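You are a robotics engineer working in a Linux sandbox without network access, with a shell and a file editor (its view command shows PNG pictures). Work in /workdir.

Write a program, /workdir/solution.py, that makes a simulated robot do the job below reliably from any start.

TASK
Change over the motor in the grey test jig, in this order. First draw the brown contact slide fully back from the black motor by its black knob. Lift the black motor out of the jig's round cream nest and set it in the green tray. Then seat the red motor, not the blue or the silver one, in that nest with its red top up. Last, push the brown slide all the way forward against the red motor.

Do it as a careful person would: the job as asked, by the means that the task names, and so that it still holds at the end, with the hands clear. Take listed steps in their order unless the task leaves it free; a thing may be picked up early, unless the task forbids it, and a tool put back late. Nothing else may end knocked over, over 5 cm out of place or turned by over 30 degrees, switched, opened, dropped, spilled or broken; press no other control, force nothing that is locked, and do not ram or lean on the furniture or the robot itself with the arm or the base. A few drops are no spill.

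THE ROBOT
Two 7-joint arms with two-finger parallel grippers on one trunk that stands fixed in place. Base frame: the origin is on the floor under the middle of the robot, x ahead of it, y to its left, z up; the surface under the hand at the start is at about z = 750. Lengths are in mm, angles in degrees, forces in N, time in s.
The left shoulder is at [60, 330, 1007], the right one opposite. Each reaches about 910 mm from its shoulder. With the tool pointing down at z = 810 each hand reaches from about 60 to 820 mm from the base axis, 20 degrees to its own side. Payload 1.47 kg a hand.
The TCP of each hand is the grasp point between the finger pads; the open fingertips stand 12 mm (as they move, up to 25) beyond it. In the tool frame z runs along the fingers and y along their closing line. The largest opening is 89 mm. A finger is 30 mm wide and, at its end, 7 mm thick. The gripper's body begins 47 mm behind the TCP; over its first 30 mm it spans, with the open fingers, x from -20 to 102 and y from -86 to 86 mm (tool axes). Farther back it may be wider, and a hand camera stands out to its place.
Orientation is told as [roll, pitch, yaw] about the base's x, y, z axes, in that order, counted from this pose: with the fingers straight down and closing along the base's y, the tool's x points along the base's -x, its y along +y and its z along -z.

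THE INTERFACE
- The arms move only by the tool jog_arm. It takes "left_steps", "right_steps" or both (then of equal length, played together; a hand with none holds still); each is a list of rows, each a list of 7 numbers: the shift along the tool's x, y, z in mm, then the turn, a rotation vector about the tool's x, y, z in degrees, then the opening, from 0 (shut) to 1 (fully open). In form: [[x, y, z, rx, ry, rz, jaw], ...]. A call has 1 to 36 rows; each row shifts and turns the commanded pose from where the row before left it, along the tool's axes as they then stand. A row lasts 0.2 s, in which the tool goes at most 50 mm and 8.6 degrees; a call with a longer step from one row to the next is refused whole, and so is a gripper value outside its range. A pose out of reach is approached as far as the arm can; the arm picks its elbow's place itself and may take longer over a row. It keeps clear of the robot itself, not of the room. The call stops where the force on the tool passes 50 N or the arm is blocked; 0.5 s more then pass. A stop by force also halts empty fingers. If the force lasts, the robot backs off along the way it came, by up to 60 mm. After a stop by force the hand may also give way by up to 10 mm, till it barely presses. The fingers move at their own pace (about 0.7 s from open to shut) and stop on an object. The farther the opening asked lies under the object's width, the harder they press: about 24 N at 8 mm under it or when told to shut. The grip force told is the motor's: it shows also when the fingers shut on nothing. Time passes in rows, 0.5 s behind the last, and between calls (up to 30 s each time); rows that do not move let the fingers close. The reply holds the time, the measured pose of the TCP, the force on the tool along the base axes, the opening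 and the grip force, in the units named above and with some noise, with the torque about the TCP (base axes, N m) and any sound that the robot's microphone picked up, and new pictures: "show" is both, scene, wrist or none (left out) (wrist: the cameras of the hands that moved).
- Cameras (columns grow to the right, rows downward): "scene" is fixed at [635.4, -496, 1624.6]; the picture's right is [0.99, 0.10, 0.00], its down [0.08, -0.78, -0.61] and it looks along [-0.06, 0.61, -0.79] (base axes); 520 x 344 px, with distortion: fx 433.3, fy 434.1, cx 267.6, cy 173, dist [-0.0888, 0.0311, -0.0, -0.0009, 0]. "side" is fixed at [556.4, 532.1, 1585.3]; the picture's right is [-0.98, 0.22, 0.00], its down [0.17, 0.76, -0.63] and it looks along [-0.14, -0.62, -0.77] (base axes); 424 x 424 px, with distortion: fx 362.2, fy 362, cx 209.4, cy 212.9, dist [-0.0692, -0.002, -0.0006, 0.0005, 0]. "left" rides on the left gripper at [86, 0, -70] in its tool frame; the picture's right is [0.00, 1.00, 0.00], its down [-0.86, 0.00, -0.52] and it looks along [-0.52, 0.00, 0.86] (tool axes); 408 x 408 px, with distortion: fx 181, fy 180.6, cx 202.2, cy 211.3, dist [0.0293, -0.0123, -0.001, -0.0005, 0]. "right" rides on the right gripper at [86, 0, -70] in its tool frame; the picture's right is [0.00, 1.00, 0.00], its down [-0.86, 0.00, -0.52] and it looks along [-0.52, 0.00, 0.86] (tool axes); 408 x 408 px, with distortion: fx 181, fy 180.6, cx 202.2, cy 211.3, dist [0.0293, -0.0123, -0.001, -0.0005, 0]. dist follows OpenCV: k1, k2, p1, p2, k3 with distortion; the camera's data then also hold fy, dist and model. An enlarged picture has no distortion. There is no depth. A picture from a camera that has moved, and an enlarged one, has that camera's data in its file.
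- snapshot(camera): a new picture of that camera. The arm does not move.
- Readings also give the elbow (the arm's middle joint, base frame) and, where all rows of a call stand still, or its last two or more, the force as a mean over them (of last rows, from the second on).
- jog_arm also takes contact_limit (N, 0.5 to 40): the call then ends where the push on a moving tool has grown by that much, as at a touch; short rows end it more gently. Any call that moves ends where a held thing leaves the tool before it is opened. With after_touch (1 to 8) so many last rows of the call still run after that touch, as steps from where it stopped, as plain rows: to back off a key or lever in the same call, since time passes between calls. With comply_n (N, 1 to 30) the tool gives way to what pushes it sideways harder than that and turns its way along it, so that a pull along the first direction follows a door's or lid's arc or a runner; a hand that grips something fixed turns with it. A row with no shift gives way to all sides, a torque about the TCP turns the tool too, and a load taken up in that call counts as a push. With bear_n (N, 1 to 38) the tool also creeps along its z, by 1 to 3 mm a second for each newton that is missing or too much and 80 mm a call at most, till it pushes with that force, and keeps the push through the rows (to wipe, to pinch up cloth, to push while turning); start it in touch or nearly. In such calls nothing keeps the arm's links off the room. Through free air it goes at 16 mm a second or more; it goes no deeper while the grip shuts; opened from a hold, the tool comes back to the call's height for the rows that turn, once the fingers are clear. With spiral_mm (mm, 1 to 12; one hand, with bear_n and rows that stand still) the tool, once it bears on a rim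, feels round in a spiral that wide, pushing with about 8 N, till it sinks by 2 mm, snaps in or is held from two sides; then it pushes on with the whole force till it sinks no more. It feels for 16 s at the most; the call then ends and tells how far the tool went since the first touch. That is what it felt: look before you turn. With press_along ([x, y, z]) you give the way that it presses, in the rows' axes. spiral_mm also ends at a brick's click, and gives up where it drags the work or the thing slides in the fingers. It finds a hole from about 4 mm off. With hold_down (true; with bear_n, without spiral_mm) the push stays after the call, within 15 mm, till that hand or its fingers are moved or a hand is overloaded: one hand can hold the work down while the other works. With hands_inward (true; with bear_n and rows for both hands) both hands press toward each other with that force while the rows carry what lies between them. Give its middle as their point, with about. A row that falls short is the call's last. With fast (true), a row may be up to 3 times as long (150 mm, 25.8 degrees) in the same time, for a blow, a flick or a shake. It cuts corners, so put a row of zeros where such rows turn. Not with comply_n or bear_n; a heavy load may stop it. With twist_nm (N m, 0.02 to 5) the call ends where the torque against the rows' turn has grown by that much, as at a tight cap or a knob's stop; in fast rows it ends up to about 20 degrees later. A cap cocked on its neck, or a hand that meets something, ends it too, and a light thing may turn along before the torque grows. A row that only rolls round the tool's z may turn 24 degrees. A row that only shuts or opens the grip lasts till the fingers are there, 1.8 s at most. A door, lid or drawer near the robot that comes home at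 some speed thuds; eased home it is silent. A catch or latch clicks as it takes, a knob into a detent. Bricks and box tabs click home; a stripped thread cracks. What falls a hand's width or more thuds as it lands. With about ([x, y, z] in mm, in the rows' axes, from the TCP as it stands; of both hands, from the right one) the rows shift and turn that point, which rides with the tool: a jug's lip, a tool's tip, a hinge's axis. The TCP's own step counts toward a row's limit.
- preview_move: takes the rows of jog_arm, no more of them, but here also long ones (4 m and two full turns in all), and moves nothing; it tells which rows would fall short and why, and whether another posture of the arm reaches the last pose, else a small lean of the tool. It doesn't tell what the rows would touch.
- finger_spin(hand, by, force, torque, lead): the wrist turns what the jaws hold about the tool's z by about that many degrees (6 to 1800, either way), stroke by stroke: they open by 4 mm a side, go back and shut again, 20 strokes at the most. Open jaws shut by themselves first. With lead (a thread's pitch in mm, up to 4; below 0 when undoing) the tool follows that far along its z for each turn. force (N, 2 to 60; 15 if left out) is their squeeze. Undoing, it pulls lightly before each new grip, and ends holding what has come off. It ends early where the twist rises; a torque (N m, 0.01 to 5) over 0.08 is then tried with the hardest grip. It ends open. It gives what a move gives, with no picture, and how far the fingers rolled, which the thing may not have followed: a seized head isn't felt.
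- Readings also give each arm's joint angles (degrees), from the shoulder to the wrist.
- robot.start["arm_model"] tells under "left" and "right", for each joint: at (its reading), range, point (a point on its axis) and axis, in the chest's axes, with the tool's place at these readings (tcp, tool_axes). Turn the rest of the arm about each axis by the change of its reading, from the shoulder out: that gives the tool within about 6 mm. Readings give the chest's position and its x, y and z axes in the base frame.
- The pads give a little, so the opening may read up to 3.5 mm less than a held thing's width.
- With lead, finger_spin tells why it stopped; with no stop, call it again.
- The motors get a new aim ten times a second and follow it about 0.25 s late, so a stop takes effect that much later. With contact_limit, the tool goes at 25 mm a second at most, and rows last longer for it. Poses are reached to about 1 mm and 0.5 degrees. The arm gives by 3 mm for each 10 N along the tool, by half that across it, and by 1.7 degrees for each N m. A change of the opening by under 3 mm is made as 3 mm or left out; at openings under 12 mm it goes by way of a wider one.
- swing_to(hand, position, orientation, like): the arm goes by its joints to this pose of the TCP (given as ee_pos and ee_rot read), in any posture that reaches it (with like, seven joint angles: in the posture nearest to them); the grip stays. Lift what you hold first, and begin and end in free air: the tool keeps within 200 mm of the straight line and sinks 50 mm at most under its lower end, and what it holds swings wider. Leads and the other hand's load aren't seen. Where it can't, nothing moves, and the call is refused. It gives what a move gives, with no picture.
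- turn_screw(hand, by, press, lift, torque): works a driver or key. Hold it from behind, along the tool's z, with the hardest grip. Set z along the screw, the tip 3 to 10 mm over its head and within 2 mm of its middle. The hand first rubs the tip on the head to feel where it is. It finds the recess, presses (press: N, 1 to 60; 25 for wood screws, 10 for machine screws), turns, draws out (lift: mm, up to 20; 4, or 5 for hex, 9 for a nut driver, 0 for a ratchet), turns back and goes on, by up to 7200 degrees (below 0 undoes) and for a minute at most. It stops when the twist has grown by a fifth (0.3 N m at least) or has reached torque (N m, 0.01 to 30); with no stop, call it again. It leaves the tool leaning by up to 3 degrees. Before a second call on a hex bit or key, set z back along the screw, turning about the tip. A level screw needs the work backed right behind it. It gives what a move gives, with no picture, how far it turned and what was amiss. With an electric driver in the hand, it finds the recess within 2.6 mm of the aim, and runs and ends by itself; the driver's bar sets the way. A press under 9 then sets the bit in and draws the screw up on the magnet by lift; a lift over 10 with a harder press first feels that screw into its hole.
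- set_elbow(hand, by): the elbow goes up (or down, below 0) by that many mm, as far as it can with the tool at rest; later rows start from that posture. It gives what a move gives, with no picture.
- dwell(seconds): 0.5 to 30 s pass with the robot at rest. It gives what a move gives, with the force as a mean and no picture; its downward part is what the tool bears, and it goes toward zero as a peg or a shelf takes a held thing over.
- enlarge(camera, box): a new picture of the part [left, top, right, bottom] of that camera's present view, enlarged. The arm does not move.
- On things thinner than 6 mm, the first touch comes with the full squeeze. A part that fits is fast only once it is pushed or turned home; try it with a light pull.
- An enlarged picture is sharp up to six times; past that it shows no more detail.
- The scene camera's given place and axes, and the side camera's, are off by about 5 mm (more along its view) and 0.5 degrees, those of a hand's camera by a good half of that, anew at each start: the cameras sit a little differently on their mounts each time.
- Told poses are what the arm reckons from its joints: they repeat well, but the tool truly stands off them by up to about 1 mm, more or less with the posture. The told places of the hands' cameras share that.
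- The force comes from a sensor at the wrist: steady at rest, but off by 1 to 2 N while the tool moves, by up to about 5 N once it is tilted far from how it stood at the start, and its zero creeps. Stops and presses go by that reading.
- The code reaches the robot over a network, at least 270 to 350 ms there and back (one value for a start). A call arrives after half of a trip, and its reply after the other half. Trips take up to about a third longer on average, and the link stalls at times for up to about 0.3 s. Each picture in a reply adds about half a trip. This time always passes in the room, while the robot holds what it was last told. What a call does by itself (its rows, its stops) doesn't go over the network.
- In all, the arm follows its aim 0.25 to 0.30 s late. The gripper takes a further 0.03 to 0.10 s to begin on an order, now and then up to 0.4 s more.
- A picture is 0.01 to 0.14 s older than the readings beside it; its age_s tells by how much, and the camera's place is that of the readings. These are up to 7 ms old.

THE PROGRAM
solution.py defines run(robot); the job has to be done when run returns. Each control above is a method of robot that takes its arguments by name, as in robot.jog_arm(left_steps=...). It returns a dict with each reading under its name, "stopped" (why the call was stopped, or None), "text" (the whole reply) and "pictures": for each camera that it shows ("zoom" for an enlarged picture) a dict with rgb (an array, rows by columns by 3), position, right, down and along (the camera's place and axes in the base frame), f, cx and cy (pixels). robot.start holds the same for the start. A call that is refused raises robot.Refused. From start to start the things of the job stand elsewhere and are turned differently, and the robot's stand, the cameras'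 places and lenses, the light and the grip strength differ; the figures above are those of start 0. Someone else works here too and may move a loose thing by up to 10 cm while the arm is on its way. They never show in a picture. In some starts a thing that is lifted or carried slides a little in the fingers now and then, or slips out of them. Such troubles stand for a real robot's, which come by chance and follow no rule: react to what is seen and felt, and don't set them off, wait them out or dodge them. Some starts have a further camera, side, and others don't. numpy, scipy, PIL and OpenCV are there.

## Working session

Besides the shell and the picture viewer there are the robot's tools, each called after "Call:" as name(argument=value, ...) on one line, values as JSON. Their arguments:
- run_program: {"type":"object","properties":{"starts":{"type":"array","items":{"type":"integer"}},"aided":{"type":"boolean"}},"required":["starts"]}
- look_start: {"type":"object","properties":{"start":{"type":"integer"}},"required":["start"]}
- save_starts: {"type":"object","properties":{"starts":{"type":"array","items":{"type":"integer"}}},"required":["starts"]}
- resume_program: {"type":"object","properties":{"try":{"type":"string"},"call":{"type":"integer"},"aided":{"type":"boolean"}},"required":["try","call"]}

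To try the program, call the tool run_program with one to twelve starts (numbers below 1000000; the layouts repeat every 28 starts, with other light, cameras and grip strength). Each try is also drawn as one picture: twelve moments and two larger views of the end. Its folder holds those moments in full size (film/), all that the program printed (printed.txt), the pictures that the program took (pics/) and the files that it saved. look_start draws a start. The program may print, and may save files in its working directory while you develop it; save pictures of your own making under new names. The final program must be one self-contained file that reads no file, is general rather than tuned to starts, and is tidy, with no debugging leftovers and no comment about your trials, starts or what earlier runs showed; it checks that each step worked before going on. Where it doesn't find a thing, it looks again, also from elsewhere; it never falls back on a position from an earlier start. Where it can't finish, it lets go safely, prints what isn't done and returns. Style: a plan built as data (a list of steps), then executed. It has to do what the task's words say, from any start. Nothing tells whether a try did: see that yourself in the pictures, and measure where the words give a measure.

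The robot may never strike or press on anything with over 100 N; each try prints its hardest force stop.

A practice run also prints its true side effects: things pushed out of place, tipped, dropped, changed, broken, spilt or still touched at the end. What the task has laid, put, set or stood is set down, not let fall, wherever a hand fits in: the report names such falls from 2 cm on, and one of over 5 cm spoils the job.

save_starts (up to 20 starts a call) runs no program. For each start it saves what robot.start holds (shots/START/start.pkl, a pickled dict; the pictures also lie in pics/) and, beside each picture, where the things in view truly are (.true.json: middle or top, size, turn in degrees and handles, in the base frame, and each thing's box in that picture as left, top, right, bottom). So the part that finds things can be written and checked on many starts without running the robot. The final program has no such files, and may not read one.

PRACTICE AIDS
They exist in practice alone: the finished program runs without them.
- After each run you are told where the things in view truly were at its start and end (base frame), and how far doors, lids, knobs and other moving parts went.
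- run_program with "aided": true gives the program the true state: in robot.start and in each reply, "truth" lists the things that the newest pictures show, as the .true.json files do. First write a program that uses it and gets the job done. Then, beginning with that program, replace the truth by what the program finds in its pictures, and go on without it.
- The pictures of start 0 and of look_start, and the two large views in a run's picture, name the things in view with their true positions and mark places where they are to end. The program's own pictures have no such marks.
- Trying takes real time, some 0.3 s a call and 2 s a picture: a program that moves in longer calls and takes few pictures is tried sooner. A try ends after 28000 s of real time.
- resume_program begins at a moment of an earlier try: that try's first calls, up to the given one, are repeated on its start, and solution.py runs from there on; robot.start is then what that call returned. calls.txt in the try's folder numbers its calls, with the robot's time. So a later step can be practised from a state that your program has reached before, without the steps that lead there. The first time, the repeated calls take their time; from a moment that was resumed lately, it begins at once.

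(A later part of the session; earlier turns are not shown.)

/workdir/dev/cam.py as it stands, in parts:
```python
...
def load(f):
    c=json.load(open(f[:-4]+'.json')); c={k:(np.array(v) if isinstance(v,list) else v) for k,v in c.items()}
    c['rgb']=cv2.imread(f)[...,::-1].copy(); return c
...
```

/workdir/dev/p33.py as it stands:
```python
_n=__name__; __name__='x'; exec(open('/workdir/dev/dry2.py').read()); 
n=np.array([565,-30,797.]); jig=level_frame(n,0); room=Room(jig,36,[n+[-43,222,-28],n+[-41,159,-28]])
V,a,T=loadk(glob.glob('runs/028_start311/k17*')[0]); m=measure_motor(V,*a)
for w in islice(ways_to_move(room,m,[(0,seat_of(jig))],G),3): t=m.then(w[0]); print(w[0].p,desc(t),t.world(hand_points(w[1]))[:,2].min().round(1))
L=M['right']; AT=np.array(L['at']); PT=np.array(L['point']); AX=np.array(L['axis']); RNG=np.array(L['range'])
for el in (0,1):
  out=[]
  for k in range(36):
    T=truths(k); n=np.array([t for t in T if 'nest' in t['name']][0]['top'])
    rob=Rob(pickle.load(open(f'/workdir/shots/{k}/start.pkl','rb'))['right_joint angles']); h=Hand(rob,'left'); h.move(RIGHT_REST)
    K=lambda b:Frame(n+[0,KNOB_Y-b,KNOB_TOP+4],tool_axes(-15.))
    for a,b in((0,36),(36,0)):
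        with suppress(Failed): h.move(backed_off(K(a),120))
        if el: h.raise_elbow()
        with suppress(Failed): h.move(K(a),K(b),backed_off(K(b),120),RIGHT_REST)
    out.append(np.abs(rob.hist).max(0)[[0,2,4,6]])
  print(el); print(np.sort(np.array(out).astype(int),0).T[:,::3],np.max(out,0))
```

```bash
cd /workdir && sed -e 's/^for el in (0,1):/for el,RIGHT_REST in [(e,Frame(np.array(p,float),tool_axes(y))) for p,y in (((330,-380,1050),-40),((480,-430,1050),-40),((520,-450,1020),-40)) for e in (0,1)]:/' -e '/^V,a,T/d' -e '/^for w in/d' dev/p33.py > dev/p34.py && OMP_NUM_THREADS=1 python dev/p34.py; python - <<'EOF'
import pickle
for k in (0,28,1,29,7,35):
    s=pickle.load(open(f'/workdir/shots/{k}/start.pkl','rb')); print(k,s['right_ee_pos'],s['right_joint angles'],s['left_ee_pos'])
EOF
```

```text
0
[[ 52  67  95 101 102 106 132 146 159 159 165 166]
 [ 27  49  66  74  80  84 122 153 153 154 154 155]
 [ 20  26  31  32  32  35  36  36  36  38  39  40]
 [132 149 157 159 160 161 165 170 171 171 172 172]] [166.1 156.1  42.  172.7]
1
[[ 52  60  83  85  85  87  87  88  89  90  90  94]
 [ 26  42  55  60  62  64  67  69  69  70  74  76]
 [ 19  23  29  29  29  29  29  30  30  30  30  31]
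 [142 146 147 147 151 154 154 155 155 157 158 158]] [175.  168.9  35.1 160.1]
0
[[ 51  60 102 107 153 154 159 159 159 164 165 165]
 [ 43  55  83 113 124 125 126 127 127 127 127 131]
 [ 13  26  30  32  32  35  37  38  39  40  41  42]
 [134 142 154 160 161 163 164 164 164 164 165 165]] [167.3 131.3  48.7 166.3]
1
[[ 51  60  91  94  96 104 175 175 175 175 175 175]
 [ 42  52  70  75  83  88 153 153 153 160 160 160]
 [ 10  18  25  26  26  29  29  29  30  34  35  36]
 [147 149 149 151 153 156 156 156 156 157 157 157]] [175.  160.5  40.2 160.1]
0
[[ 51  60 143 154 154 157 157 158 158 163 164 164]
 [ 47  63 110 119 119 120 120 121 121 122 122 123]
 [ 14  26  33  33  35  39  39  40  40  42  43  44]
 [134 138 140 141 142 142 143 144 153 156 160 161]] [166.9 124.   50.7 162. ]
1
[[ 51  60 100 175 175 175 175 175 175 175 175 175]
 [ 47  62  84 151 151 151 158 158 158 158 161 161]
 [ 10  20  24  24  28  31  31  32  33  36  37  38]
 [154 154 154 154 154 154 154 154 154 154 154 154]] [175.  161.6  42.2 160.9]
0 [423.1, -186.6, 1039.7] [81.1, -28.4, -48.4, 121.6, -21.1, 78.9, -139.3] [441.9, 138.4, 1043.7]
28 [410.8, -211.3, 1095.5] [79.4, -32.5, -44.2, 115.2, -21.9, 89.5, -139.8] [421.5, 191.3, 1023.9]
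1 [408.6, -217.0, 1053.1] [78.5, -35.1, -45.7, 123.1, -24.5, 83.7, -138.6] [380.4, 92.6, 1096.0]
29 [431.8, -267.7, 1084.6] [90.2, -45.5, -53.2, 114.6, -34.8, 95.6, -136.8] [443.8, 129.6, 1008.6]
7 [444.7, -128.3, 1041.4] [52.9, -9.6, -23.2, 114.2, -3.9, 74.6, -149.1] [417.6, 199.6, 1037.0]
35 [362.3, -148.9, 1112.5] [60.1, -26.0, -21.7, 115.9, -9.4, 88.5, -139.4] [419.6, 195.3, 1049.4]
```

```bash
cd /workdir && ls && cat build.sh && wc -l src/* && cat src/d_move.py
```

```text
build.sh
dev
pics
runs
shots
solution.py
src
start0
trace.txt
#!/bin/bash
cd /workdir; (for f in src/a_geom.py src/b_view.py src/c_find.py src/d_move.py; do cat $f; echo; done; cat src/e_job.py "$@") > solution.py
  266 src/a_geom.py
  221 src/b_view.py
  231 src/c_find.py
  267 src/d_move.py
  349 src/e_job.py
 1334 total

# ---------------------------------------------------------------- moving

class Hand:
    """One arm with its gripper."""

    def __init__(self, robot, side):
        self.robot, self.side = robot, side
        self.opening = FULL_GAP
        self.guard = {}
        self.note(robot.start)

    def note(self, reply):
        turn = Rotation.from_euler("xyz", reply[f"{self.side}_ee_rot"], degrees=True)
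        self.pose = Frame(np.array(reply[f"{self.side}_ee_pos"], float), turn.as_matrix() @ tool_axes(0.0))
        self.gap = reply[f"{self.side}_finger_gap"]
        self.twists = np.abs(reply[f"{self.side}_joint angles"])[[2, 4]]  # of the upper arm and the forearm

    def rows(self, goals, step, turn):
        poses = [self.pose]
        for goal in goals:
            poses += between(poses[-1], goal, step, turn)
        steps = [before.inverse().then(after) for before, after in zip(poses, poses[1:])]
        return [np.r_[s.p, Rotation.from_matrix(s.R).as_rotvec(degrees=True), self.opening / FULL_GAP].tolist()
                for s in steps]

    def play(self, rows, **options):
        """Returns why the arm stopped early, or None."""
        for first in range(0, len(rows), 36):
            reply = self.robot.jog_arm(**{f"{self.side}_steps": rows[first:first + 36]}, **options)
            self.note(reply)
            if reply["stopped"]:
                return reply["stopped"]
        return None

    def move(self, *goals, step=35.0, turn=8.0):
        """Go through free air, and take out any miss at the end.

        A hand that has once met something there goes by touch from then on.
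        """
        end = goals[-1]
        for way, slack in ((goals, 4.0), ([end], 10.0)):
            stopped = self.play(self.rows([*way, end], step, turn), **self.guard)
            if stopped and "force" in stopped:
                self.guard = {"contact_limit": 15.0}
            if stopped:
                raise Failed(f"a move ended early: {stopped}")
            if np.linalg.norm(end.p - self.pose.p) < slack and turn_between(self.pose.R, end.R) < 0.6 * slack:
                return
        raise FellShort(f"the {self.side} hand did not get where it was sent")

    def feel(self, goal, force, step=4.0):
        """Go slowly toward a pose, till the push has grown by this force; returns the way left."""
        self.play(self.rows([goal, goal], step, 2.0), contact_limit=force)
        return float(np.linalg.norm(goal.p - self.pose.p))

    def grip(self, opening):
        if opening != self.opening:
            self.opening = opening
            self.play(self.rows([self.pose], 1.0, 1.0))

    def raise_elbow(self):
        """With its elbow on top, the arm has least cause to wind itself up."""
        if self.twists[0] > 15.0:
            with suppress(self.robot.Refused):
                self.note(self.robot.set_elbow(hand=self.side, by=300.0))

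    def is_wound_up(self):
        return self.twists.max() > 90.0

    def swing(self, goal, joints):
        angles = Rotation.from_matrix(goal.R @ tool_axes(0.0).T).as_euler("xyz", degrees=True)
        self.note(self.robot.swing_to(hand=self.side, position=goal.p.tolist(), orientation=angles.tolist(),
                                      like=joints))

    def can_reach(self, *goals):
        for coarse in (1.0, 2.0, 4.0):
            rows = self.rows(goals, 80.0 * coarse, 20.0 * coarse)
            if len(rows) <= 36:
                return "fall short" not in self.robot.preview_move(**{f"{self.side}_steps": rows})["text"]
        return False


class Room:
    """What stands about the jig, for keeping the left hand and its load clear of it."""

    def __init__(self, jig, drawn, motors):
        slide = (-16.0, 16.0, BLOCK_Y - 17.5 - drawn, BLOCK_Y + 17.5 - drawn, BLOCK_TOP)
        pins = (-6.0, 6.0, BLOCK_Y - drawn, -MOTOR_R - drawn, PINS[:, 2].max())
        posts = [DIAL, (0.0, 0.0, RING_R, RING_TOP), (0.0, KNOB_Y - drawn, KNOB_R, KNOB_TOP)]
        posts += [(x, y, MOTOR_R + 4.0, z + 25.0) for x, y, z in map(jig.local, motors)]
        self.jig = jig
        self.blocks = np.array([(*box, 0.0) for box in (DECK, RAIL, DISPLAY, slide, pins, *LOW_STOCK)]
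                               + [(x, x, y, y, top, radius) for x, y, radius, top in posts])

    def beside(self, points):
        """How far each point is beside each block, and the blocks' tops."""
        x, y, _ = self.jig.local(points).reshape(-1, 3).T[..., None]
        x0, x1, y0, y1, top, radius = self.blocks.T
        out = np.array([np.maximum(x0 - x, x - x1), np.maximum(y0 - y, y - y1)])
        return np.hypot(*np.maximum(out, 0.0)) + np.minimum(out.max(0), 0.0) - radius, top + self.jig.p[2]

    def level(self, points, margin=MOTOR_R / 2):
        """The height of what is under each point, or within a margin of it."""
        beside, tops = self.beside(points)
        return np.where(beside < margin, tops, BENCH_Z).max(1).reshape(np.shape(points)[:-1])

    def headroom(self, points):
        """How far the points stay from the jig's cable and from the other things too tall to pass over."""
        local = self.jig.local(points)
        least = min(np.maximum(low - local, local - high).max(1).min() for low, high in KEEP_OUT)
        for start, run in zip(CABLE, np.diff(CABLE, axis=0)):
            share = np.clip((local - start) @ run / (run @ run), 0.0, 1.0)
            least = min(least, np.linalg.norm(local - start - share[:, None] * run, axis=1).min() - CABLE_R)
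        return least

    def clearance(self, points):
        beside, tops = self.beside(points)
        return min(np.maximum(beside, points[:, 2:] - tops).min(), points[:, 2].min() - BENCH_Z,
                   self.headroom(points))

    def raised(self, pose, points, margin):
        """The pose lifted till these points of the tool pass over everything, tray rims too."""
        points = pose.world(points)
        level = np.maximum(self.level(points, margin), BENCH_Z + TRAY_RIM)
        return pose.shifted(max((level + margin - points[:, 2]).max(), 0.0) * UP)

    def route(self, start, goal, points, margin):
        """Poses from over start to over goal, as low as the margin allows, or None."""
        aside = self.jig.R[:, 1]
        detours = [[], *([start.shifted(by * aside), goal.shifted(by * aside)] for by in (30.0, 80.0)),
                   [Frame(self.jig.world(SPARE_SPOT + 100.0 * UP), easy_axes(self.jig.p))]]
        at_ends = min(self.headroom(self.raised(end, points, margin).world(points)) for end in (start, goal))
        allowed = min(margin / 2, max(at_ends, -6.0), self.headroom(start.world(points))) - 2.0
        for stops in detours:
            poses = [start]
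            for stop in [*stops, goal]:
                poses += between(poses[-1], stop, 1.3 * margin, min(0.5 * margin, 7.0))
            heights = ndimage.maximum_filter1d([self.raised(pose, points, margin).p[2] for pose in poses], 3)
            poses = [pose.shifted((z - pose.p[2]) * UP) for pose, z in zip(poses, heights)]
            if min(self.headroom(pose.world(points)) for pose in poses) > allowed:
                return poses
        return None

    def viewpoints(self, point, distance):
        """Poses that aim the fingers at a point from about this distance: the widest clear roll of the hand."""
        def is_clear(pose):
            return strain(pose, point) < np.inf and self.clearance(pose.world(hand_points(FULL_GAP))) > VIEW_MARGIN

        runs = [[]]
        for back, aside in product((0.0, 25.0, 50.0, 100.0), (0.0, 30.0)):
            aim = point + aside * self.jig.R[:, 1]
            poses = [backed_off(Frame(aim, easy_axes(point) @ turned(roll * UP)), distance + back)
                     for roll in range(-90, 91, 15)]
            runs += [list(run) for clear, run in groupby(poses, is_clear) if clear]
            if max(map(len, runs)) > len(poses) / 3:
                break
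        return max(runs, key=len)


def easy_axes(place):
    """How the left hand best stands at a place: camera ahead, and leaning out the more the farther it is."""
    out = (place - SHOULDER) * [1, 1, 0]
    lean = np.clip((np.linalg.norm(out) - 500.0) / 5.0, 0.0, 42.0)
    return tool_axes(azimuth(out) + 180.0, lean_toward(azimuth(out), lean))


def strain(tools, place):
    """How far poses of the left hand are turned from the easy one at a place; infinite out of reach."""
    fingers = tools.R[..., 2]
    to_wrist = tools.p - WRIST_LENGTH * fingers - SHOULDER
    along = (to_wrist * fingers).sum(-1)
    across = np.linalg.norm(np.cross(to_wrist, fingers), axis=-1) - WRIST_OFFSET
    turn = turn_between(tools.R, easy_axes(place))
    return np.where((np.hypot(along, across) < ARM_LENGTH) & (fingers[..., 2] < -0.5) & (turn < 160.0),
                    turn, np.inf)


# ---------------------------------------------------------------- choosing a grip

@dataclass
class Grips:
    """Ways to hold a motor: tool poses in the motor's frame, their openings, and what speaks against each."""
    tools: Frame
    openings: np.ndarray
    costs: np.ndarray

    def tool(self, index):
        return Frame(self.tools.p[index], self.tools.R[index])


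def all_grips():
    """All round the motor: the grips across its can, those by its two ends, and askew ones for tight places."""
    kinds = [(Frame(np.array([-back, 0.0, height]), tool_axes(0.0, lean_toward(0.0, lean))), 2 * MOTOR_R, cost)
             for lean, height, back, cost in SIDE_GRIPS]
    kinds += [(Frame(np.array([-17.0, aside, SHAFT_TOP / 2]), tool_axes(90.0, lean_toward(0.0, 90.0))),
               SHAFT_TOP, END_GRIP_COST + abs(aside)) for aside in (0.0, -6.0, 6.0)]
    kinds += [(backed_off(Frame(MOTOR_R * UP, tool_axes(roll, lean_toward(0.0, lean))), 17.0),
               np.hypot(2 * MOTOR_R, MOTOR_TOP), ASKEW_GRIP_COST + 200.0 * abs(np.sin(np.radians(2 * roll))))
              for roll, lean in product(range(0, 180, 15), (75.0, 90.0, 105.0))]
    leads = np.vstack(np.linspace(MOTOR_LEADS[:4], MOTOR_LEADS[4:], 12))
    rows = []
    for (tool, width, cost), spin, flip in product(kinds, np.arange(0.0, 360.0, 7.5), (0.0, 180.0)):
        tool = level_frame(np.zeros(3), spin).then(tool).then(level_frame(np.zeros(3), flip))
        x, y, z = tool.local(leads).T
        on_leads = ((np.abs(x) < 16.0) & (np.abs(y) > width / 2 - 1.0) & (z < fingertip(width))).any()
        rows.append((tool.p, tool.R, width + 2 * FINGER_ROOM, cost + ON_LEADS_COST * on_leads))
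    places, axes, openings, costs = map(np.array, zip(*rows))
    return Grips(Frame(places, axes), openings, costs)


def backed_off(tool, by=APPROACH):
    return tool.shifted(-by * tool.R[:, 2])


def ways_to_move(room, motor, goals, grips):
    """The (grip, opening, goal) that take a motor to one of the (cost, goal) without a collision, best first."""
    def hand_at(at, index, back=0.0):
        return backed_off(at.then(grips.tool(index)), back).world(hand_points(grips.openings[index]))

    def is_clear(at, index):
        return all(room.clearance(hand_at(at, index, back)) > 2.5 for back in (0.0, APPROACH))

    picks = strain(motor.then(grips.tools), motor.p)
    for index in np.flatnonzero(picks < np.inf):
        depth = max(BENCH_Z + TRAY_RIM - hand_at(motor, index)[:, 2].min(), 0.0)
        picks[index] += LOW_GRIP_COST * depth if is_clear(motor, index) else np.inf
    costs = np.array([cost + grips.costs + np.hypot(picks, strain(goal.then(grips.tools), goal.p))
                      for cost, goal in goals])
    for cell in np.argsort(costs, axis=None)[:(costs < np.inf).sum()]:
        goal, index = goals[cell // len(picks)][1], cell % len(picks)
        if is_clear(goal, index):
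            yield grips.tool(index), grips.openings[index], goal


def inside_tray(tray, motor):
    """How far the motor and its leads stay inside the tray's rim."""
    return TRAY_HALF.min() - TRAY_WALL - np.abs(tray.local(motor.world(MOTOR_POINTS))[:, :2]).max()


def tray_goals(tray):
    """Places for a motor to stand in the tray; the nearer the middle, the better."""
    goals = [(2.0 * np.linalg.norm(spot), tray.then(level_frame(spot + TRAY_FLOOR * UP, yaw)))
             for spot in plan_grid(0.0, 60.0, 15.0).reshape(-1, 3) for yaw in range(0, 360, 15)]
    return [(cost, goal) for cost, goal in goals if inside_tray(tray, goal) > 10.0]


def tilt_of(motor):
    return angle_between(motor.R[:, 2], UP)


def tipped_to(motor, tilt):
    """The motor tipped about its middle, till its axis is at this angle from upright."""
    return motor.turned_about(motor.world(MOTOR_MIDDLE), lean_toward(azimuth(motor.R[:, 2]), tilt_of(motor) - tilt))


def regrip_goals(jig, motor):
    """Places on the jig's deck to take a new grip: standing, or else lying so that it can be stood up."""
    spot = jig.world(SPARE_SPOT)
    goals = [(STAND_ON_DECK_COST, level_frame(spot, yaw)) for yaw in range(0, 360, 15)]
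    axis = motor.R[:, 2]
    if axis[2] > 0.9:
        return goals if np.linalg.norm(motor.p - spot) > MOTOR_R else []
    for turn in range(-60, 61, 15):
        axes = turned((azimuth(SHOULDER - spot) + turn - azimuth(axis)) * UP) @ tipped_to(motor, 90.0).R
        goals.append((LAY_ON_DECK_COST + abs(turn), Frame(spot + MOTOR_R * UP - axes @ MOTOR_MIDDLE, axes)))
    return goals
```

```bash
cd /workdir && cat src/e_job.py
```

```text
# ---------------------------------------------------------------- the job

class Job:
    """What the robot knows of the room, and the things that it can do there."""

    def __init__(self, robot):
        self.robot = robot
        self.left, self.right = Hand(robot, "left"), Hand(robot, "right")
        self.lens = robot.start["pictures"]["left"]
        self.camera = Camera(self.lens, self.left.pose)
        self.grips = all_grips()
        self.jig = None
        self.drawn = 0.0
        self.tray = None
        self.motors = {}       # the middle of each motor where it was last seen, by colour
        self.in_vain = []      # the (pick, place) poses of moves that did not work

    def room(self, without=None):
        return Room(self.jig, self.drawn, [at for colour, at in self.motors.items() if colour != without])

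    # ------------------------------------------------------------ looking

    def snapshot(self):
        return View(self.robot.snapshot(camera="left")["pictures"]["left"], self.camera, self.left.gap)

    def zoom(self, point, radius):
        """An enlarged picture of what lies within a radius of a point."""
        x, y, depth = self.left.pose.then(self.camera.on_tool).local(point)
        middle = np.array([self.lens["cx"], self.lens["cy"]])
        box = middle + self.lens["f"] / depth * np.array([[x - radius, y - radius], [x + radius, y + radius]])
        box = np.clip(box, 0, len(self.lens["rgb"]) - 1).astype(int).ravel().tolist()
        return View(self.robot.enlarge(camera="left", box=box)["pictures"]["zoom"], self.camera, self.left.gap)

    def take_route(self, goal, without=None):
        route = self.room(without).route(self.left.pose, goal, hand_points(self.left.opening), TRAVEL_MARGIN)
        if route is None:
            raise Failed("the left hand has no clear way")
        self.left.move(*route, goal)

    def ease_arm(self):
        """A wound-up arm loses reach: unwind it, high in free air."""
        self.left.raise_elbow()
        if self.left.is_wound_up():
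            with suppress(FellShort):
                self.take_route(LEFT_REST)
            if self.left.is_wound_up() and np.linalg.norm(self.left.pose.p - LEFT_REST.p) < 60.0:
                with suppress(self.robot.Refused):
                    self.left.swing(LEFT_REST, REST_JOINTS)

    def travel(self, goal, opening=FULL_GAP, without=None):
        """Take the empty left hand to a pose, well clear of everything, and open it that far."""
        self.left.grip(min(opening, self.left.opening))
        self.ease_arm()
        self.take_route(goal, without)
        self.left.grip(opening)

    def look_round(self, point, distance, count, radius=None):
        """Up to three pictures of a point from different sides; enlarged to a radius about it, if one is given."""
        poses, views = self.room().viewpoints(point, distance), []
        if not poses:
            return views
        if turn_between(self.left.pose.R, poses[0].R) > turn_between(self.left.pose.R, poses[-1].R):
            poses.reverse()
        for share in VIEW_SHARES[count]:
            with suppress(FellShort):
                self.travel(poses[round(share * (len(poses) - 1))])
            views.append(self.zoom(point, radius) if radius else self.snapshot())
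        return views

    def find_jig(self):
        self.right.move(RIGHT_REST)
        for place in SURVEY_PLACES:
            self.left.move(Frame(np.array(place), tool_axes(0.0)))
            self.left.raise_elbow()
            for rough in spot_jig(self.snapshot()):
                views = []
                for offset, yaw, lean in JIG_VIEWS:
                    self.left.move(Frame(rough.p + offset, tool_axes(yaw, lean_toward(yaw + 180.0, lean))))
                    views.append(self.zoom(rough.world([0.0, KNOB_Y / 2, BLOCK_TOP]), 70.0))
                jig, quality = fit_jig(views, rough)
                if quality > 0.65:
                    self.jig = jig
                    self.motors = {"black": jig.world(MOTOR_MIDDLE)}
                    return
                self.camera.error = np.zeros(6)
        raise Failed("the jig is not to be seen")

    def find_slide(self):
        views = self.look_round(self.jig.world([0.0, BLOCK_Y - self.drawn / 2, BLOCK_TOP]), 90.0, 2, radius=85.0)
        found, quality = fit_slide(views, self.jig) if views else (None, 0.0)
        if quality < 0.6:
            raise Failed("the slide is not to be seen")
        self.drawn = float(np.clip(found, 0.0, SLIDE_TRAVEL))

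    def find_tray(self):
        targets = [self.jig.world(place) for place in TRAY_SEARCH]
        for target in ([self.tray.p] if self.tray else []) + targets:
            for view in self.look_round(target, 170.0, 1):
                tray = measure_tray(view)
                if tray:
                    self.tray = tray
                    return tray
        raise Failed("the green tray is not to be seen")

    def motor_candidates(self, colour):
        """Where the motor may be: where it was, then whatever looks like it there and farther afield."""
        last = [self.motors[colour]] if colour in self.motors else []
        yield from last
        for target in last + [self.jig.world(place) for place in MOTOR_SEARCH]:
            views = self.look_round(target, 150.0, 2)
            if views:
                self.motors.update(spot_spare_motors(views, self.room(), target))
                yield from islice(spot_motors(views, self.room(colour), target, colour), 3)

    def find_motor(self, colour):
        for middle in self.motor_candidates(colour):
            views = self.look_round(middle, 75.0, 3, radius=70.0)
            motor = measure_motor(views, self.room(colour), middle, colour) if views else None
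            if motor:
                self.motors[colour] = motor.world(MOTOR_MIDDLE)
                return motor
        raise Failed(f"the {colour} motor is not to be seen")

    # ------------------------------------------------------------ the slide

    def work_knob(self, drawn):
        """Grip the knob with the right hand and take it to a stop, pushing no harder than it takes."""
        def at_knob(back):
            return self.jig.then(Frame(np.array([0.0, KNOB_Y - back, KNOB_TOP + 4.0]), tool_axes(-15.0)))

        hand = self.right
        hand.opening = KNOB_OPENING
        hand.move(backed_off(at_knob(self.drawn), 120.0))
        hand.move(backed_off(at_knob(self.drawn), 30.0))
        if hand.feel(at_knob(self.drawn), 8.0) > 5.0:
            raise Failed("the fingers met something over the knob")
        hand.grip(KNOB_SQUEEZE)
        if abs(hand.gap - 2 * KNOB_R) > 5.0:
            raise Failed("the fingers missed the knob")
        beyond = at_knob(drawn + (OVERRUN if drawn else -OVERRUN))
        for force, slack in SLIDE_PUSHES:
            if hand.feel(beyond, force, step=2.0) < OVERRUN + slack:
                break
        self.drawn = KNOB_Y - self.jig.local(hand.pose.p)[1]

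    def move_slide(self, drawn):
        """Move the slide, and look where it has got to, whatever came of it."""
        self.travel(LEFT_REST)
        try:
            self.work_knob(drawn)
        finally:
            self.right.grip(KNOB_OPENING)
            self.right.move(self.right.pose.shifted(APPROACH * UP), step=15.0)
            self.right.move(self.right.pose.shifted(70.0 * UP), RIGHT_REST)
            self.find_slide()

    def check_slide(self, drawn):
        if abs(self.drawn - drawn) > 1.5:
            raise Failed(f"the slide is {abs(self.drawn - drawn):.0f} mm from its stop")

    # ------------------------------------------------------------ the motors

    def choose_way(self, colour, motor, goals, grips):
        """The best way to move a motor that the arm confirms and that has not failed before."""
        ways = ways_to_move(self.room(colour), motor, goals, grips)
        fresh = (way for way in ways if not any(
            alike(motor.then(way[0]), pick) and alike(way[2].then(way[0]), place) for pick, place in self.in_vain))
        for grip, opening, goal in islice(fresh, 25):
            pick, place = motor.then(grip), goal.then(grip)
            if self.left.can_reach(backed_off(pick), pick, place.shifted(30.0 * UP), place.shifted(-5.0 * UP),
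                                   backed_off(place)):
                return grip, opening, goal
            self.in_vain.append((pick, place))
        raise Failed(f"the hand cannot get at the {colour} motor and its place")

    def pick_up(self, colour, motor, grip, opening):
        """Returns the motor's place in the tool frame."""
        self.travel(backed_off(motor.then(grip)), opening, without=colour)
        view = self.zoom(motor.world(MOTOR_MIDDLE), 60.0)
        now, quality = fit_motor([view], motor, colour, [3, 3, 1, 1, 1], (6, 3, 1.5))
        if quality < 0.5 or np.linalg.norm(now.p - motor.p) > 4.0:
            raise Failed(f"the {colour} motor is no longer where it was")
        if self.left.feel(motor.then(grip), 6.0) > 5.0:
            self.left.move(backed_off(self.left.pose), step=10.0)
            raise Failed(f"the fingers met something beside the {colour} motor")
        self.left.grip(SQUEEZE)
        if not self.holds_motor():
            raise Failed(f"the fingers missed the {colour} motor")
        held = self.left.pose.inverse().then(motor)
        return Frame(np.array([held.p[0], grip.inverse().p[1], held.p[2]]), grip.R.T)

    def holds_motor(self):
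        return self.left.opening == SQUEEZE and self.left.gap > 2 * MOTOR_R - 6.0

    def carry(self, colour, held, goal):
        """Take the motor in the hand to just over its goal, low over what lies between."""
        points = np.vstack([hand_points(2 * MOTOR_R), held.world(MOTOR_POINTS)])
        route = self.room(colour).route(self.left.pose, goal.then(held.inverse()), points, CARRY_MARGIN)
        if route is None:
            raise Failed(f"there is no clear way for the {colour} motor")
        try:
            self.left.move(route[0], step=5.0)
            self.left.move(*route[1:], step=15.0, turn=6.0)
        finally:
            self.note_motor_below(colour, self.left.pose.then(held))
        if not self.holds_motor():
            raise Failed(f"the {colour} motor slipped out of the fingers")

    def note_motor_below(self, colour, motor):
        middle = motor.world(MOTOR_MIDDLE)
        self.motors[colour] = np.r_[middle[:2], self.room(colour).level(middle) + MOTOR_R]

    def lower(self, place, probes):
        """Lower the held motor till it touches; while that is on a rim, lift it and try just beside."""
        across, heights = place.R[:, 1], []
        for x, y in probes:
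            aim = place.shifted(x * np.cross(across, UP) + y * across)
            if heights:
                self.left.move(self.left.pose.shifted((RING_TOP + 2.0) * UP), step=4.0)
            self.left.move(aim.shifted((self.left.pose.p[2] - aim.p[2]) * UP), step=4.0, turn=3.0)
            self.left.feel(aim.shifted(-10.0 * UP), 4.0, step=2.0)
            heights.append(self.left.pose.p[2] - place.p[2])
            if heights[-1] < max(0.5 * RING_TOP, max(heights) - 0.7 * RING_TOP):
                return

    def let_go(self, opening):
        self.left.grip(opening)
        self.left.move(backed_off(self.left.pose), step=10.0)

    def move_motor(self, colour, motor, goals, new_goals=None):
        """Move a motor to one of the goals, or else to where it can be gripped anew; True for a goal.

        new_goals(goal) is asked just before it is set down, and tells others if that one no longer serves.
        """
        if tilt_of(motor) < 5.0:
            motor = tipped_to(motor, 0.0)
        grip, opening, goal = self.choose_way(colour, motor, goals + regrip_goals(self.jig, motor), self.grips)
        final = any(goal is wanted for _, wanted in goals)
        self.in_vain.append((motor.then(grip), goal.then(grip)))
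        held = self.pick_up(colour, motor, grip, opening)
        if final:
            self.in_vain.pop()
        self.carry(colour, held, goal)
        others = new_goals(goal) if final and new_goals else None
        if others:
            same_grip = Grips(Frame(grip.p[None], grip.R[None]), np.array([opening]), np.zeros(1))
            goal = self.choose_way(colour, self.left.pose.then(held), others, same_grip)[2]
            self.carry(colour, held, goal)
        in_nest = np.linalg.norm(goal.p - self.jig.p) < NEST_R
        self.lower(goal.then(held.inverse()), NEST_PROBES if in_nest else [(0, 0)])
        self.motors[colour] = goal.world(MOTOR_MIDDLE)
        self.let_go(opening)
        return final

    def tray_goals_if_moved(self, goal):
        tray = measure_tray(self.snapshot())
        if tray is None or inside_tray(tray, goal) > 3.0:
            return None
        self.tray = tray
        return tray_goals(tray)

    def put_in_tray(self, colour):
        for _ in range(GRIPS_IN_A_ROW):
            goals = tray_goals(self.find_tray())
            if self.move_motor(colour, self.find_motor(colour), goals, self.tray_goals_if_moved):
                return

    def check_in_tray(self, colour):
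        motor = self.find_motor(colour)
        if inside_tray(self.find_tray(), motor) < -2.0:
            raise Failed(f"the {colour} motor is not inside the green tray")
        ways_to_right_it = ways_to_move(self.room(colour), motor, regrip_goals(self.jig, motor), self.grips)
        if tilt_of(motor) > UPRIGHT and any(ways_to_right_it):
            raise Failed(f"the {colour} motor does not stand upright in the green tray")

    def seat_in_nest(self, colour):
        goals = [(20.0 * abs(yaw), seat_of(self.jig).then(level_frame(np.zeros(3), yaw))) for yaw in (0, -10, 10)]
        for _ in range(GRIPS_IN_A_ROW):
            if self.move_motor(colour, self.find_motor(colour), goals):
                return

    def check_in_nest(self, colour):
        motor = seat_of(self.jig).inverse().then(self.find_motor(colour))
        *aside, rise = motor.world(MOTOR_MIDDLE) - MOTOR_MIDDLE
        if rise > 0.9 or np.hypot(*aside) > 5.0 or tilt_of(motor) > UPRIGHT:
            raise Failed(f"the {colour} motor does not sit in the nest")
        if abs(azimuth(motor.R[:, 0])) > 25.0:
            raise Failed(f"the {colour} motor's contacts do not face the slide")

    def make_safe(self):
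        """Set down whatever the left hand still grips, right where it is."""
        if self.holds_motor():
            self.left.feel(self.left.pose.shifted(-120.0 * UP), 4.0)
        if self.left.opening == SQUEEZE:
            self.let_go(SHAFT_TOP + 2 * FINGER_ROOM)

    def clear_hands(self):
        self.travel(LEFT_REST)
        self.right.move(RIGHT_REST)


@dataclass
class Step:
    """One step of the job; act and check raise Failed where it did not work."""
    name: str
    act: Callable
    check: Callable = None
    arguments: tuple = ()
    tries: int = 3


PLAN = [
    Step("find the jig", Job.find_jig),
    Step("draw the slide back", Job.move_slide, Job.check_slide, (SLIDE_TRAVEL,)),
    Step("set the black motor in the green tray", Job.put_in_tray, Job.check_in_tray, ("black",), tries=8),
    Step("seat the red motor in the nest", Job.seat_in_nest, Job.check_in_nest, ("red",), tries=8),
    Step("push the slide forward", Job.move_slide, Job.check_slide, (0.0,)),
    Step("take the hands clear", Job.clear_hands),
]


def attempt(job, action, *arguments):
    """Run one action; tells whether it worked."""
    try:
        action(job, *arguments)
    except (Failed, job.robot.Refused) as trouble:
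        print(f"  {trouble}")
        return False
    return True


def carry_out(job, step):
    for _ in range(step.tries):
        if all(attempt(job, action, *step.arguments) for action in (step.act, step.check) if action):
            return True
        attempt(job, Job.make_safe)
    return step.check is not None and attempt(job, step.check, *step.arguments)


def run(robot):
    job = Job(robot)
    for index, step in enumerate(PLAN):
        if not carry_out(job, step):
            if job.jig:
                attempt(job, Job.clear_hands)
            print("Not done: " + "; ".join(left.name for left in PLAN[index:]))
            return
        print(f"Done: {step.name}")
```

```bash
cd /workdir && cat src/a_geom.py
```

```text
"""Change over the motor in the test jig.

The right hand works the contact slide by its knob. The left hand looks and
carries the motors; it leans forward for the black one, so that it reaches the
green tray and stays under the shelf. Things are found by colour and measured by
fitting their outlines to the left hand camera's pictures.
Lengths are in mm, angles in degrees, forces in N.
"""
from contextlib import suppress
from dataclasses import dataclass
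from functools import lru_cache
from itertools import groupby, islice, product
from typing import Callable

import cv2
import numpy as np
from scipy import ndimage
from scipy.spatial.transform import Rotation

UP = np.array([0.0, 0.0, 1.0])
BENCH_Z = 750.0

# The left arm.
SHOULDER = np.array([60.0, 330.0, 1007.0])
ARM_LENGTH = 640.0
WRIST_LENGTH = 247.0
WRIST_OFFSET = 76.0
FULL_GAP = 88.9
REST_JOINTS = [15.0, -25.0, 0.0, 135.0, 0.0, 70.0, 0.0]

# Motor: heights count from its foot, along its axis.
MOTOR_R = 17.3
STATOR_TOP = 9.0
CAP_FOOT = 26.0
CAP_EDGE = 28.5
MOTOR_TOP = 30.0
SHAFT_TOP = 40.0
LEAD_HEIGHT = 6.5
LEAD_REACH = 55.0
SPARE_COLOURS = ("red", "blue", "silver")

# Jig: the origin is the middle of the nest's floor, y is the slide's way forward.
BENCH_LEVEL = -47.0
DECK_LEVEL = -12.0
RING_TOP = 5.0
RING_R = 28.0
NEST_R = 20.0
SLIDE_TRAVEL = 36.0
KNOB_Y = -52.0
KNOB_R = 8.7
KNOB_TOP = 53.2
BLOCK_TOP = 21.0
BLOCK_Y = -49.5
DECK = (-155.0, 85.0, -230.0, 90.0, DECK_LEVEL)      # x from, x to, y from, y to, top
RAIL = (-15.0, 15.0, -128.0, -29.0, 3.0)
DISPLAY = (18.0, 84.0, -222.0, -130.0, 88.0)
DIAL = (-105.0, -160.0, 36.0, 18.0)                  # x, y, radius, top
CABLE = np.array([[90, -142, -36], [165, -130, -25], [181, -114, 18], [194, -54, 205],
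                  [203, -26, 365]], float)
CABLE_R = 25.0                                       # with a margin
SPARE_SPOT = np.array([-88.0, 10.0, DECK_LEVEL])     # free deck, to take a new grip on

# The bench about the jig: goods are stacked to both sides, and a shelf with spare leads hangs over the back.
LOW_STOCK = [(-900.0, 900.0, -900.0, -330.0, 60.0), (-900.0, 900.0, 285.0, 900.0, 60.0)]
KEEP_OUT = np.array([[[195, -900, 385], [900, 900, 900]], [[215, 285, -50], [900, 900, 260]],
                     [[185, -900, 100], [260, -210, 400]]], float)  # shelf, tall stack, leads: two corners each

# Green tray: half sizes, and heights over the bench.
TRAY_HALF = np.array([97.0, 92.0])
TRAY_WALL = 4.0
TRAY_FLOOR = 4.0
TRAY_RIM = 14.0

# Where to look: from places in the base frame, then at places in the jig's frame.
SURVEY_PLACES = [(540.0, 0.0, 980.0), (480.0, -110.0, 1000.0), (520.0, 160.0, 1000.0), (400.0, 30.0, 1000.0)]
JIG_VIEWS = [((15, -20, 95), 0.0, 0.0), ((0, -5, 100), 70.0, 20.0), ((-20, 0, 100), 140.0, 40.0)]  # yaw, lean
TRAY_SEARCH = [(x, y, BENCH_LEVEL) for x, y in ((250, 60), (280, -10), (250, 170), (120, 190))]
MOTOR_SEARCH = [(x, y, DECK_LEVEL) for x, y in ((-90, 170), (0, 0), (200, 60), (80, 190), (-220, 60), (-80, -130))]
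VIEW_SHARES = {1: [0.5], 2: [0.3, 0.7], 3: [0.0, 0.5, 1.0]}  # where pictures are taken in a roll of the hand

# Handling.
TRAVEL_MARGIN = 25.0
VIEW_MARGIN = 15.0
CARRY_MARGIN = 10.0
APPROACH = 50.0
FINGER_ROOM = 7.5
SQUEEZE = 20.0
KNOB_OPENING = 38.0
KNOB_SQUEEZE = 5.0
OVERRUN = 8.0
SLIDE_PUSHES = [(12.0, 1.0), (25.0, 3.5), (40.0, 0.0)]  # a force, and how near the stop it has to get
UPRIGHT = 12.0
GRIPS_IN_A_ROW = 3
NEST_PROBES = [(0, 0), (3, 0), (-3, 0), (0, 3), (0, -3), (6, 0), (-6, 0), (0, 0)]  # along and across the pads

# Grips across a motor's can: the fingers' angle to its axis, the TCP's height and set-back, and a cost.
SIDE_GRIPS = [(0, 35.0, 0.0, 0), (0, 35.0, 7.0, 40), (20, 36.5, 4.0, 60), (20, 36.5, -3.0, 100),
              (40, 37.0, 7.0, 50), (40, 37.0, -3.0, 130), (35, 34.0, 14.7, 200), (35, 38.0, 15.2, 300),
              (55, 31.5, 17.0, 200), (55, 36.0, 17.5, 300), (70, 31.0, 18.0, 160), (90, 26.0, 14.0, 120),
              (110, 21.0, 18.0, 160), (125, 17.5, 18.5, 200), (145, 15.0, 16.2, 220)]
LOW_GRIP_COST = 25.0   # for each millimetre that the fingers reach down among tray rims and leads
END_GRIP_COST = 260.0
ASKEW_GRIP_COST = 700.0
STAND_ON_DECK_COST = 600.0
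LAY_ON_DECK_COST = 1200.0
ON_LEADS_COST = 2000.0


class Failed(Exception):
    """A step could not be done."""


class FellShort(Failed):
    """A hand did not get where it was sent."""


# ---------------------------------------------------------------- geometry

def unit(v):
    return np.asarray(v, float) / np.linalg.norm(v)


def heading(angle):
    """The level direction at this angle from the base's x."""
    return np.array([np.cos(np.radians(angle)), np.sin(np.radians(angle)), 0.0])


def azimuth(v):
    return float(np.degrees(np.arctan2(v[1], v[0])))


def turned(rotvec):
    return Rotation.from_rotvec(rotvec, degrees=True).as_matrix()


def angle_between(a, b):
    return float(np.degrees(np.arccos(np.clip(unit(a) @ unit(b), -1.0, 1.0))))


def turn_between(axes, other):
    return np.degrees(np.arccos(np.clip(((axes * other).sum((-2, -1)) - 1.0) / 2, -1.0, 1.0)))


@dataclass(frozen=True)
class Frame:
    """A place p with axes R (columns)."""
    p: np.ndarray
    R: np.ndarray

    def world(self, points):
        return np.asarray(points, float) @ self.R.T + self.p

    def local(self, points):
        return (np.asarray(points, float) - self.p) @ self.R

    def then(self, other):
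        return Frame(self.world(other.p), self.R @ other.R)

    def inverse(self):
        return Frame(-self.p @ self.R, self.R.T)

    def shifted(self, by):
        return Frame(self.p + by, self.R)

    def turned_about(self, point, rotvec):
        turn = turned(rotvec)
        return Frame(point + turn @ (self.p - point), turn @ self.R)


def level_frame(place, yaw):
    return Frame(np.asarray(place, float), turned(yaw * UP))


def alike(pose, other):
    return np.linalg.norm(pose.p - other.p) < 12.0 and turn_between(pose.R, other.R) < 20.0


def lathe(*profile, n=48):
    """Points of a round body about z, from (radius, height) pairs."""
    a = np.linspace(0.0, 2.0 * np.pi, n, endpoint=False)
    return np.vstack([np.c_[r * np.cos(a), r * np.sin(a), np.full(n, z)] for r, z in profile])


def corners(low, high):
    return np.array([[x, y, z] for x in (low[0], high[0]) for y in (low[1], high[1])
                     for z in (low[2], high[2])], float)


def loft(*sections):
    """Corner points of rectangles (x0, x1, y0, y1, z), four in turn for each."""
    return np.array([[[x0, y0, z], [x1, y0, z], [x1, y1, z], [x0, y1, z]]
                     for x0, x1, y0, y1, z in sections], float)


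def fingertip(gap):
    """How far the fingertips stand beyond the TCP; the fingers swing on 55 mm links."""
    return float(np.sqrt(55.0 ** 2 - (gap / 2 - 9.0) ** 2) - 30.0)


def hand_parts(gap):
    """The convex parts of a hand in its tool frame: fingers, links and body first."""
    g, t = gap / 2, fingertip(gap)
    finger = loft((-15, 15, g, g + 7, t), (-15, 15, g, g + 11, t - 22), (-15, 15, g, g + 17, t - 46))
    link = loft((-15, 15, g + 4, g + 24, t - 44), (-17, 17, g + 6, g + 40, t - 66),
                (-17, 17, 15, 55, -95))
    body = loft((-22, 22, -42, 42, -47), (-35, 35, -55, 55, -75))
    camera = loft((70, 102, -16, 16, -60), (60, 116, -16, 16, -98), (30, 50, -16, 16, -140))
    wrist = loft((-35, 35, -55, 55, -75), (-42, 42, -46, 46, -150), (-50, 50, -50, 50, -300))
    plug = loft((-68, -35, -24, 24, -100), (-68, -35, -24, 24, -150))
    mirror = np.array([1.0, -1.0, 1.0])
    return [finger, finger * mirror, link, link * mirror, body, camera, wrist, plug]


@lru_cache(maxsize=None)
def hand_points(gap):
    """Points all over a hand's skin, closest on the fingers."""
    points = []
    for i, part in enumerate(hand_parts(gap)):
        for near, far in zip(part, part[1:]):
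            rings = np.linspace(near, far, 2 + int(abs(far[0, 2] - near[0, 2]) / (5 if i < 2 else 14)))
            points.append(np.linspace(rings, np.roll(rings, 1, axis=1), 7).reshape(-1, 3))
    return np.vstack(points)


def tool_axes(yaw, lean=(0.0, 0.0, 0.0)):
    """Fingers down and turned by yaw, then leant by a level rotation vector."""
    return turned(lean) @ turned(yaw * UP) @ np.diag([-1.0, 1.0, -1.0])


def lean_toward(direction, angle):
    """The lean that points the fingers toward a level direction."""
    return angle * np.cross(heading(direction), UP)


def yaw_and_lean(axes):
    """The inverse of tool_axes; the yaw is counted the way the wrist can turn."""
    pivot = np.cross(-UP, axes[:, 2])
    lean = pivot / max(np.linalg.norm(pivot), 1e-9) * angle_between(-UP, axes[:, 2])
    return (azimuth(-turned(-lean) @ axes[:, 0]) + 45.0) % 360.0 - 45.0, lean


def between(start, goal, step, turn):
    """Tool poses from after start up to goal, at most step and turn apart."""
    (yaw0, lean0), (yaw1, lean1) = yaw_and_lean(start.R), yaw_and_lean(goal.R)
    sweep = 1.1 * np.hypot(yaw1 - yaw0, np.linalg.norm(lean1 - lean0))
    count = int(max(np.linalg.norm(goal.p - start.p) / step, sweep / turn)) + 1
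    return [Frame(start.p + t * (goal.p - start.p),
                  tool_axes(yaw0 + t * (yaw1 - yaw0), lean0 + t * (lean1 - lean0)))
            for t in np.arange(1, count + 1) / count]


MOTOR_BODY = lathe((MOTOR_R - 0.3, 0.0), (MOTOR_R, STATOR_TOP), (MOTOR_R, CAP_EDGE), (MOTOR_R - 1.7, MOTOR_TOP))
MOTOR_CAP = lathe((MOTOR_R, CAP_FOOT), (MOTOR_R, CAP_EDGE), (MOTOR_R - 1.7, MOTOR_TOP))
MOTOR_SHAFT = lathe((3.0, MOTOR_TOP), (3.0, SHAFT_TOP), n=8)
MOTOR_LEADS = np.array([[x, side * y, z] for x, y in ((MOTOR_R, 4.0), (LEAD_REACH, 11.0))
                        for side in (-1, 1) for z in (LEAD_HEIGHT - 3.0, LEAD_HEIGHT + 2.0)])
MOTOR_MIDDLE = np.array([0.0, 0.0, MOTOR_TOP / 2])
MOTOR_POINTS = np.vstack([lathe((MOTOR_R, 0.0), (8.0, 0.0), (MOTOR_R, MOTOR_TOP), n=16), MOTOR_SHAFT,
                          *np.linspace(MOTOR_LEADS[:4], MOTOR_LEADS[4:], 6)])
BLOCK = corners((-16.0, BLOCK_Y - 17.5, 3.0), (16.0, BLOCK_Y + 17.5, BLOCK_TOP))
RING = lathe((RING_R, DECK_LEVEL), (RING_R, RING_TOP))
KNOB = lathe((KNOB_R, BLOCK_TOP), (KNOB_R, KNOB_TOP), n=24) + [0.0, KNOB_Y, 0.0]
PINS = corners((-6.0, -32.0, 5.0), (6.0, -MOTOR_R, 11.0))

LEFT_REST = Frame(np.array([400.0, 240.0, 1000.0]), tool_axes(160.0))
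RIGHT_REST = Frame(np.array([330.0, -380.0, 1050.0]), tool_axes(0.0))
```

```bash
cd /workdir && (OMP_NUM_THREADS=1 KS="1 4 7 9 10 17 20" timeout 500 python dev/dry2.py 0 2>&1 | tail -30); (timeout 70 python dev/p19.py - 2>&1 | tail -20)
```

```text
1 [565. -30.] J[79 47 64 148] L[61 25 19 84] B[34 23 23 84] 18 C[40 19 51 77] R[45 42 26 91] E[24 11 7 84] | rows 797 sw 0
4 [615. -30.] J[66 35 71 154] L[47 21 33 73] B[28 21 33 81] 25 C[33 26 55 85] R[58 38 42 94] E[24 8 10 81] | rows 817 sw 0
7 [565.  20.] J[106 80 94 168] L[54 23 12 85] B[39 13 6 85] 0 C[15 6 42 54] R[44 13 6 90] E[17 13 6 85] | rows 738 sw 0
9 [565. -30.] J[65 30 68 150] L[61 26 19 84] B[87 49 40 84] -26 C[38 20 45 85] R[44 24 18 90] E[24 10 7 84] | rows 814 sw 0
10 [515. -80.] J[73 35 33 150] L[68 26 17 84] B[37 20 23 84] 22 C[45 27 55 85] R[60 20 13 90] E[30 11 7 84] | rows 814 sw 0
17 [515.  20.] J[53 17 83 152] L[63 30 13 89] B[89 62 51 89] -40 C[27 12 35 70] R[46 13 4 89] E[26 7 2 88] | rows 728 sw 0
20 [615. -30.] J[65 34 71 154] L[47 22 34 73] B[44 22 34 80] 21 C[38 15 38 72] R[34 29 37 92] E[24 8 11 81] | rows 769 sw 0
```

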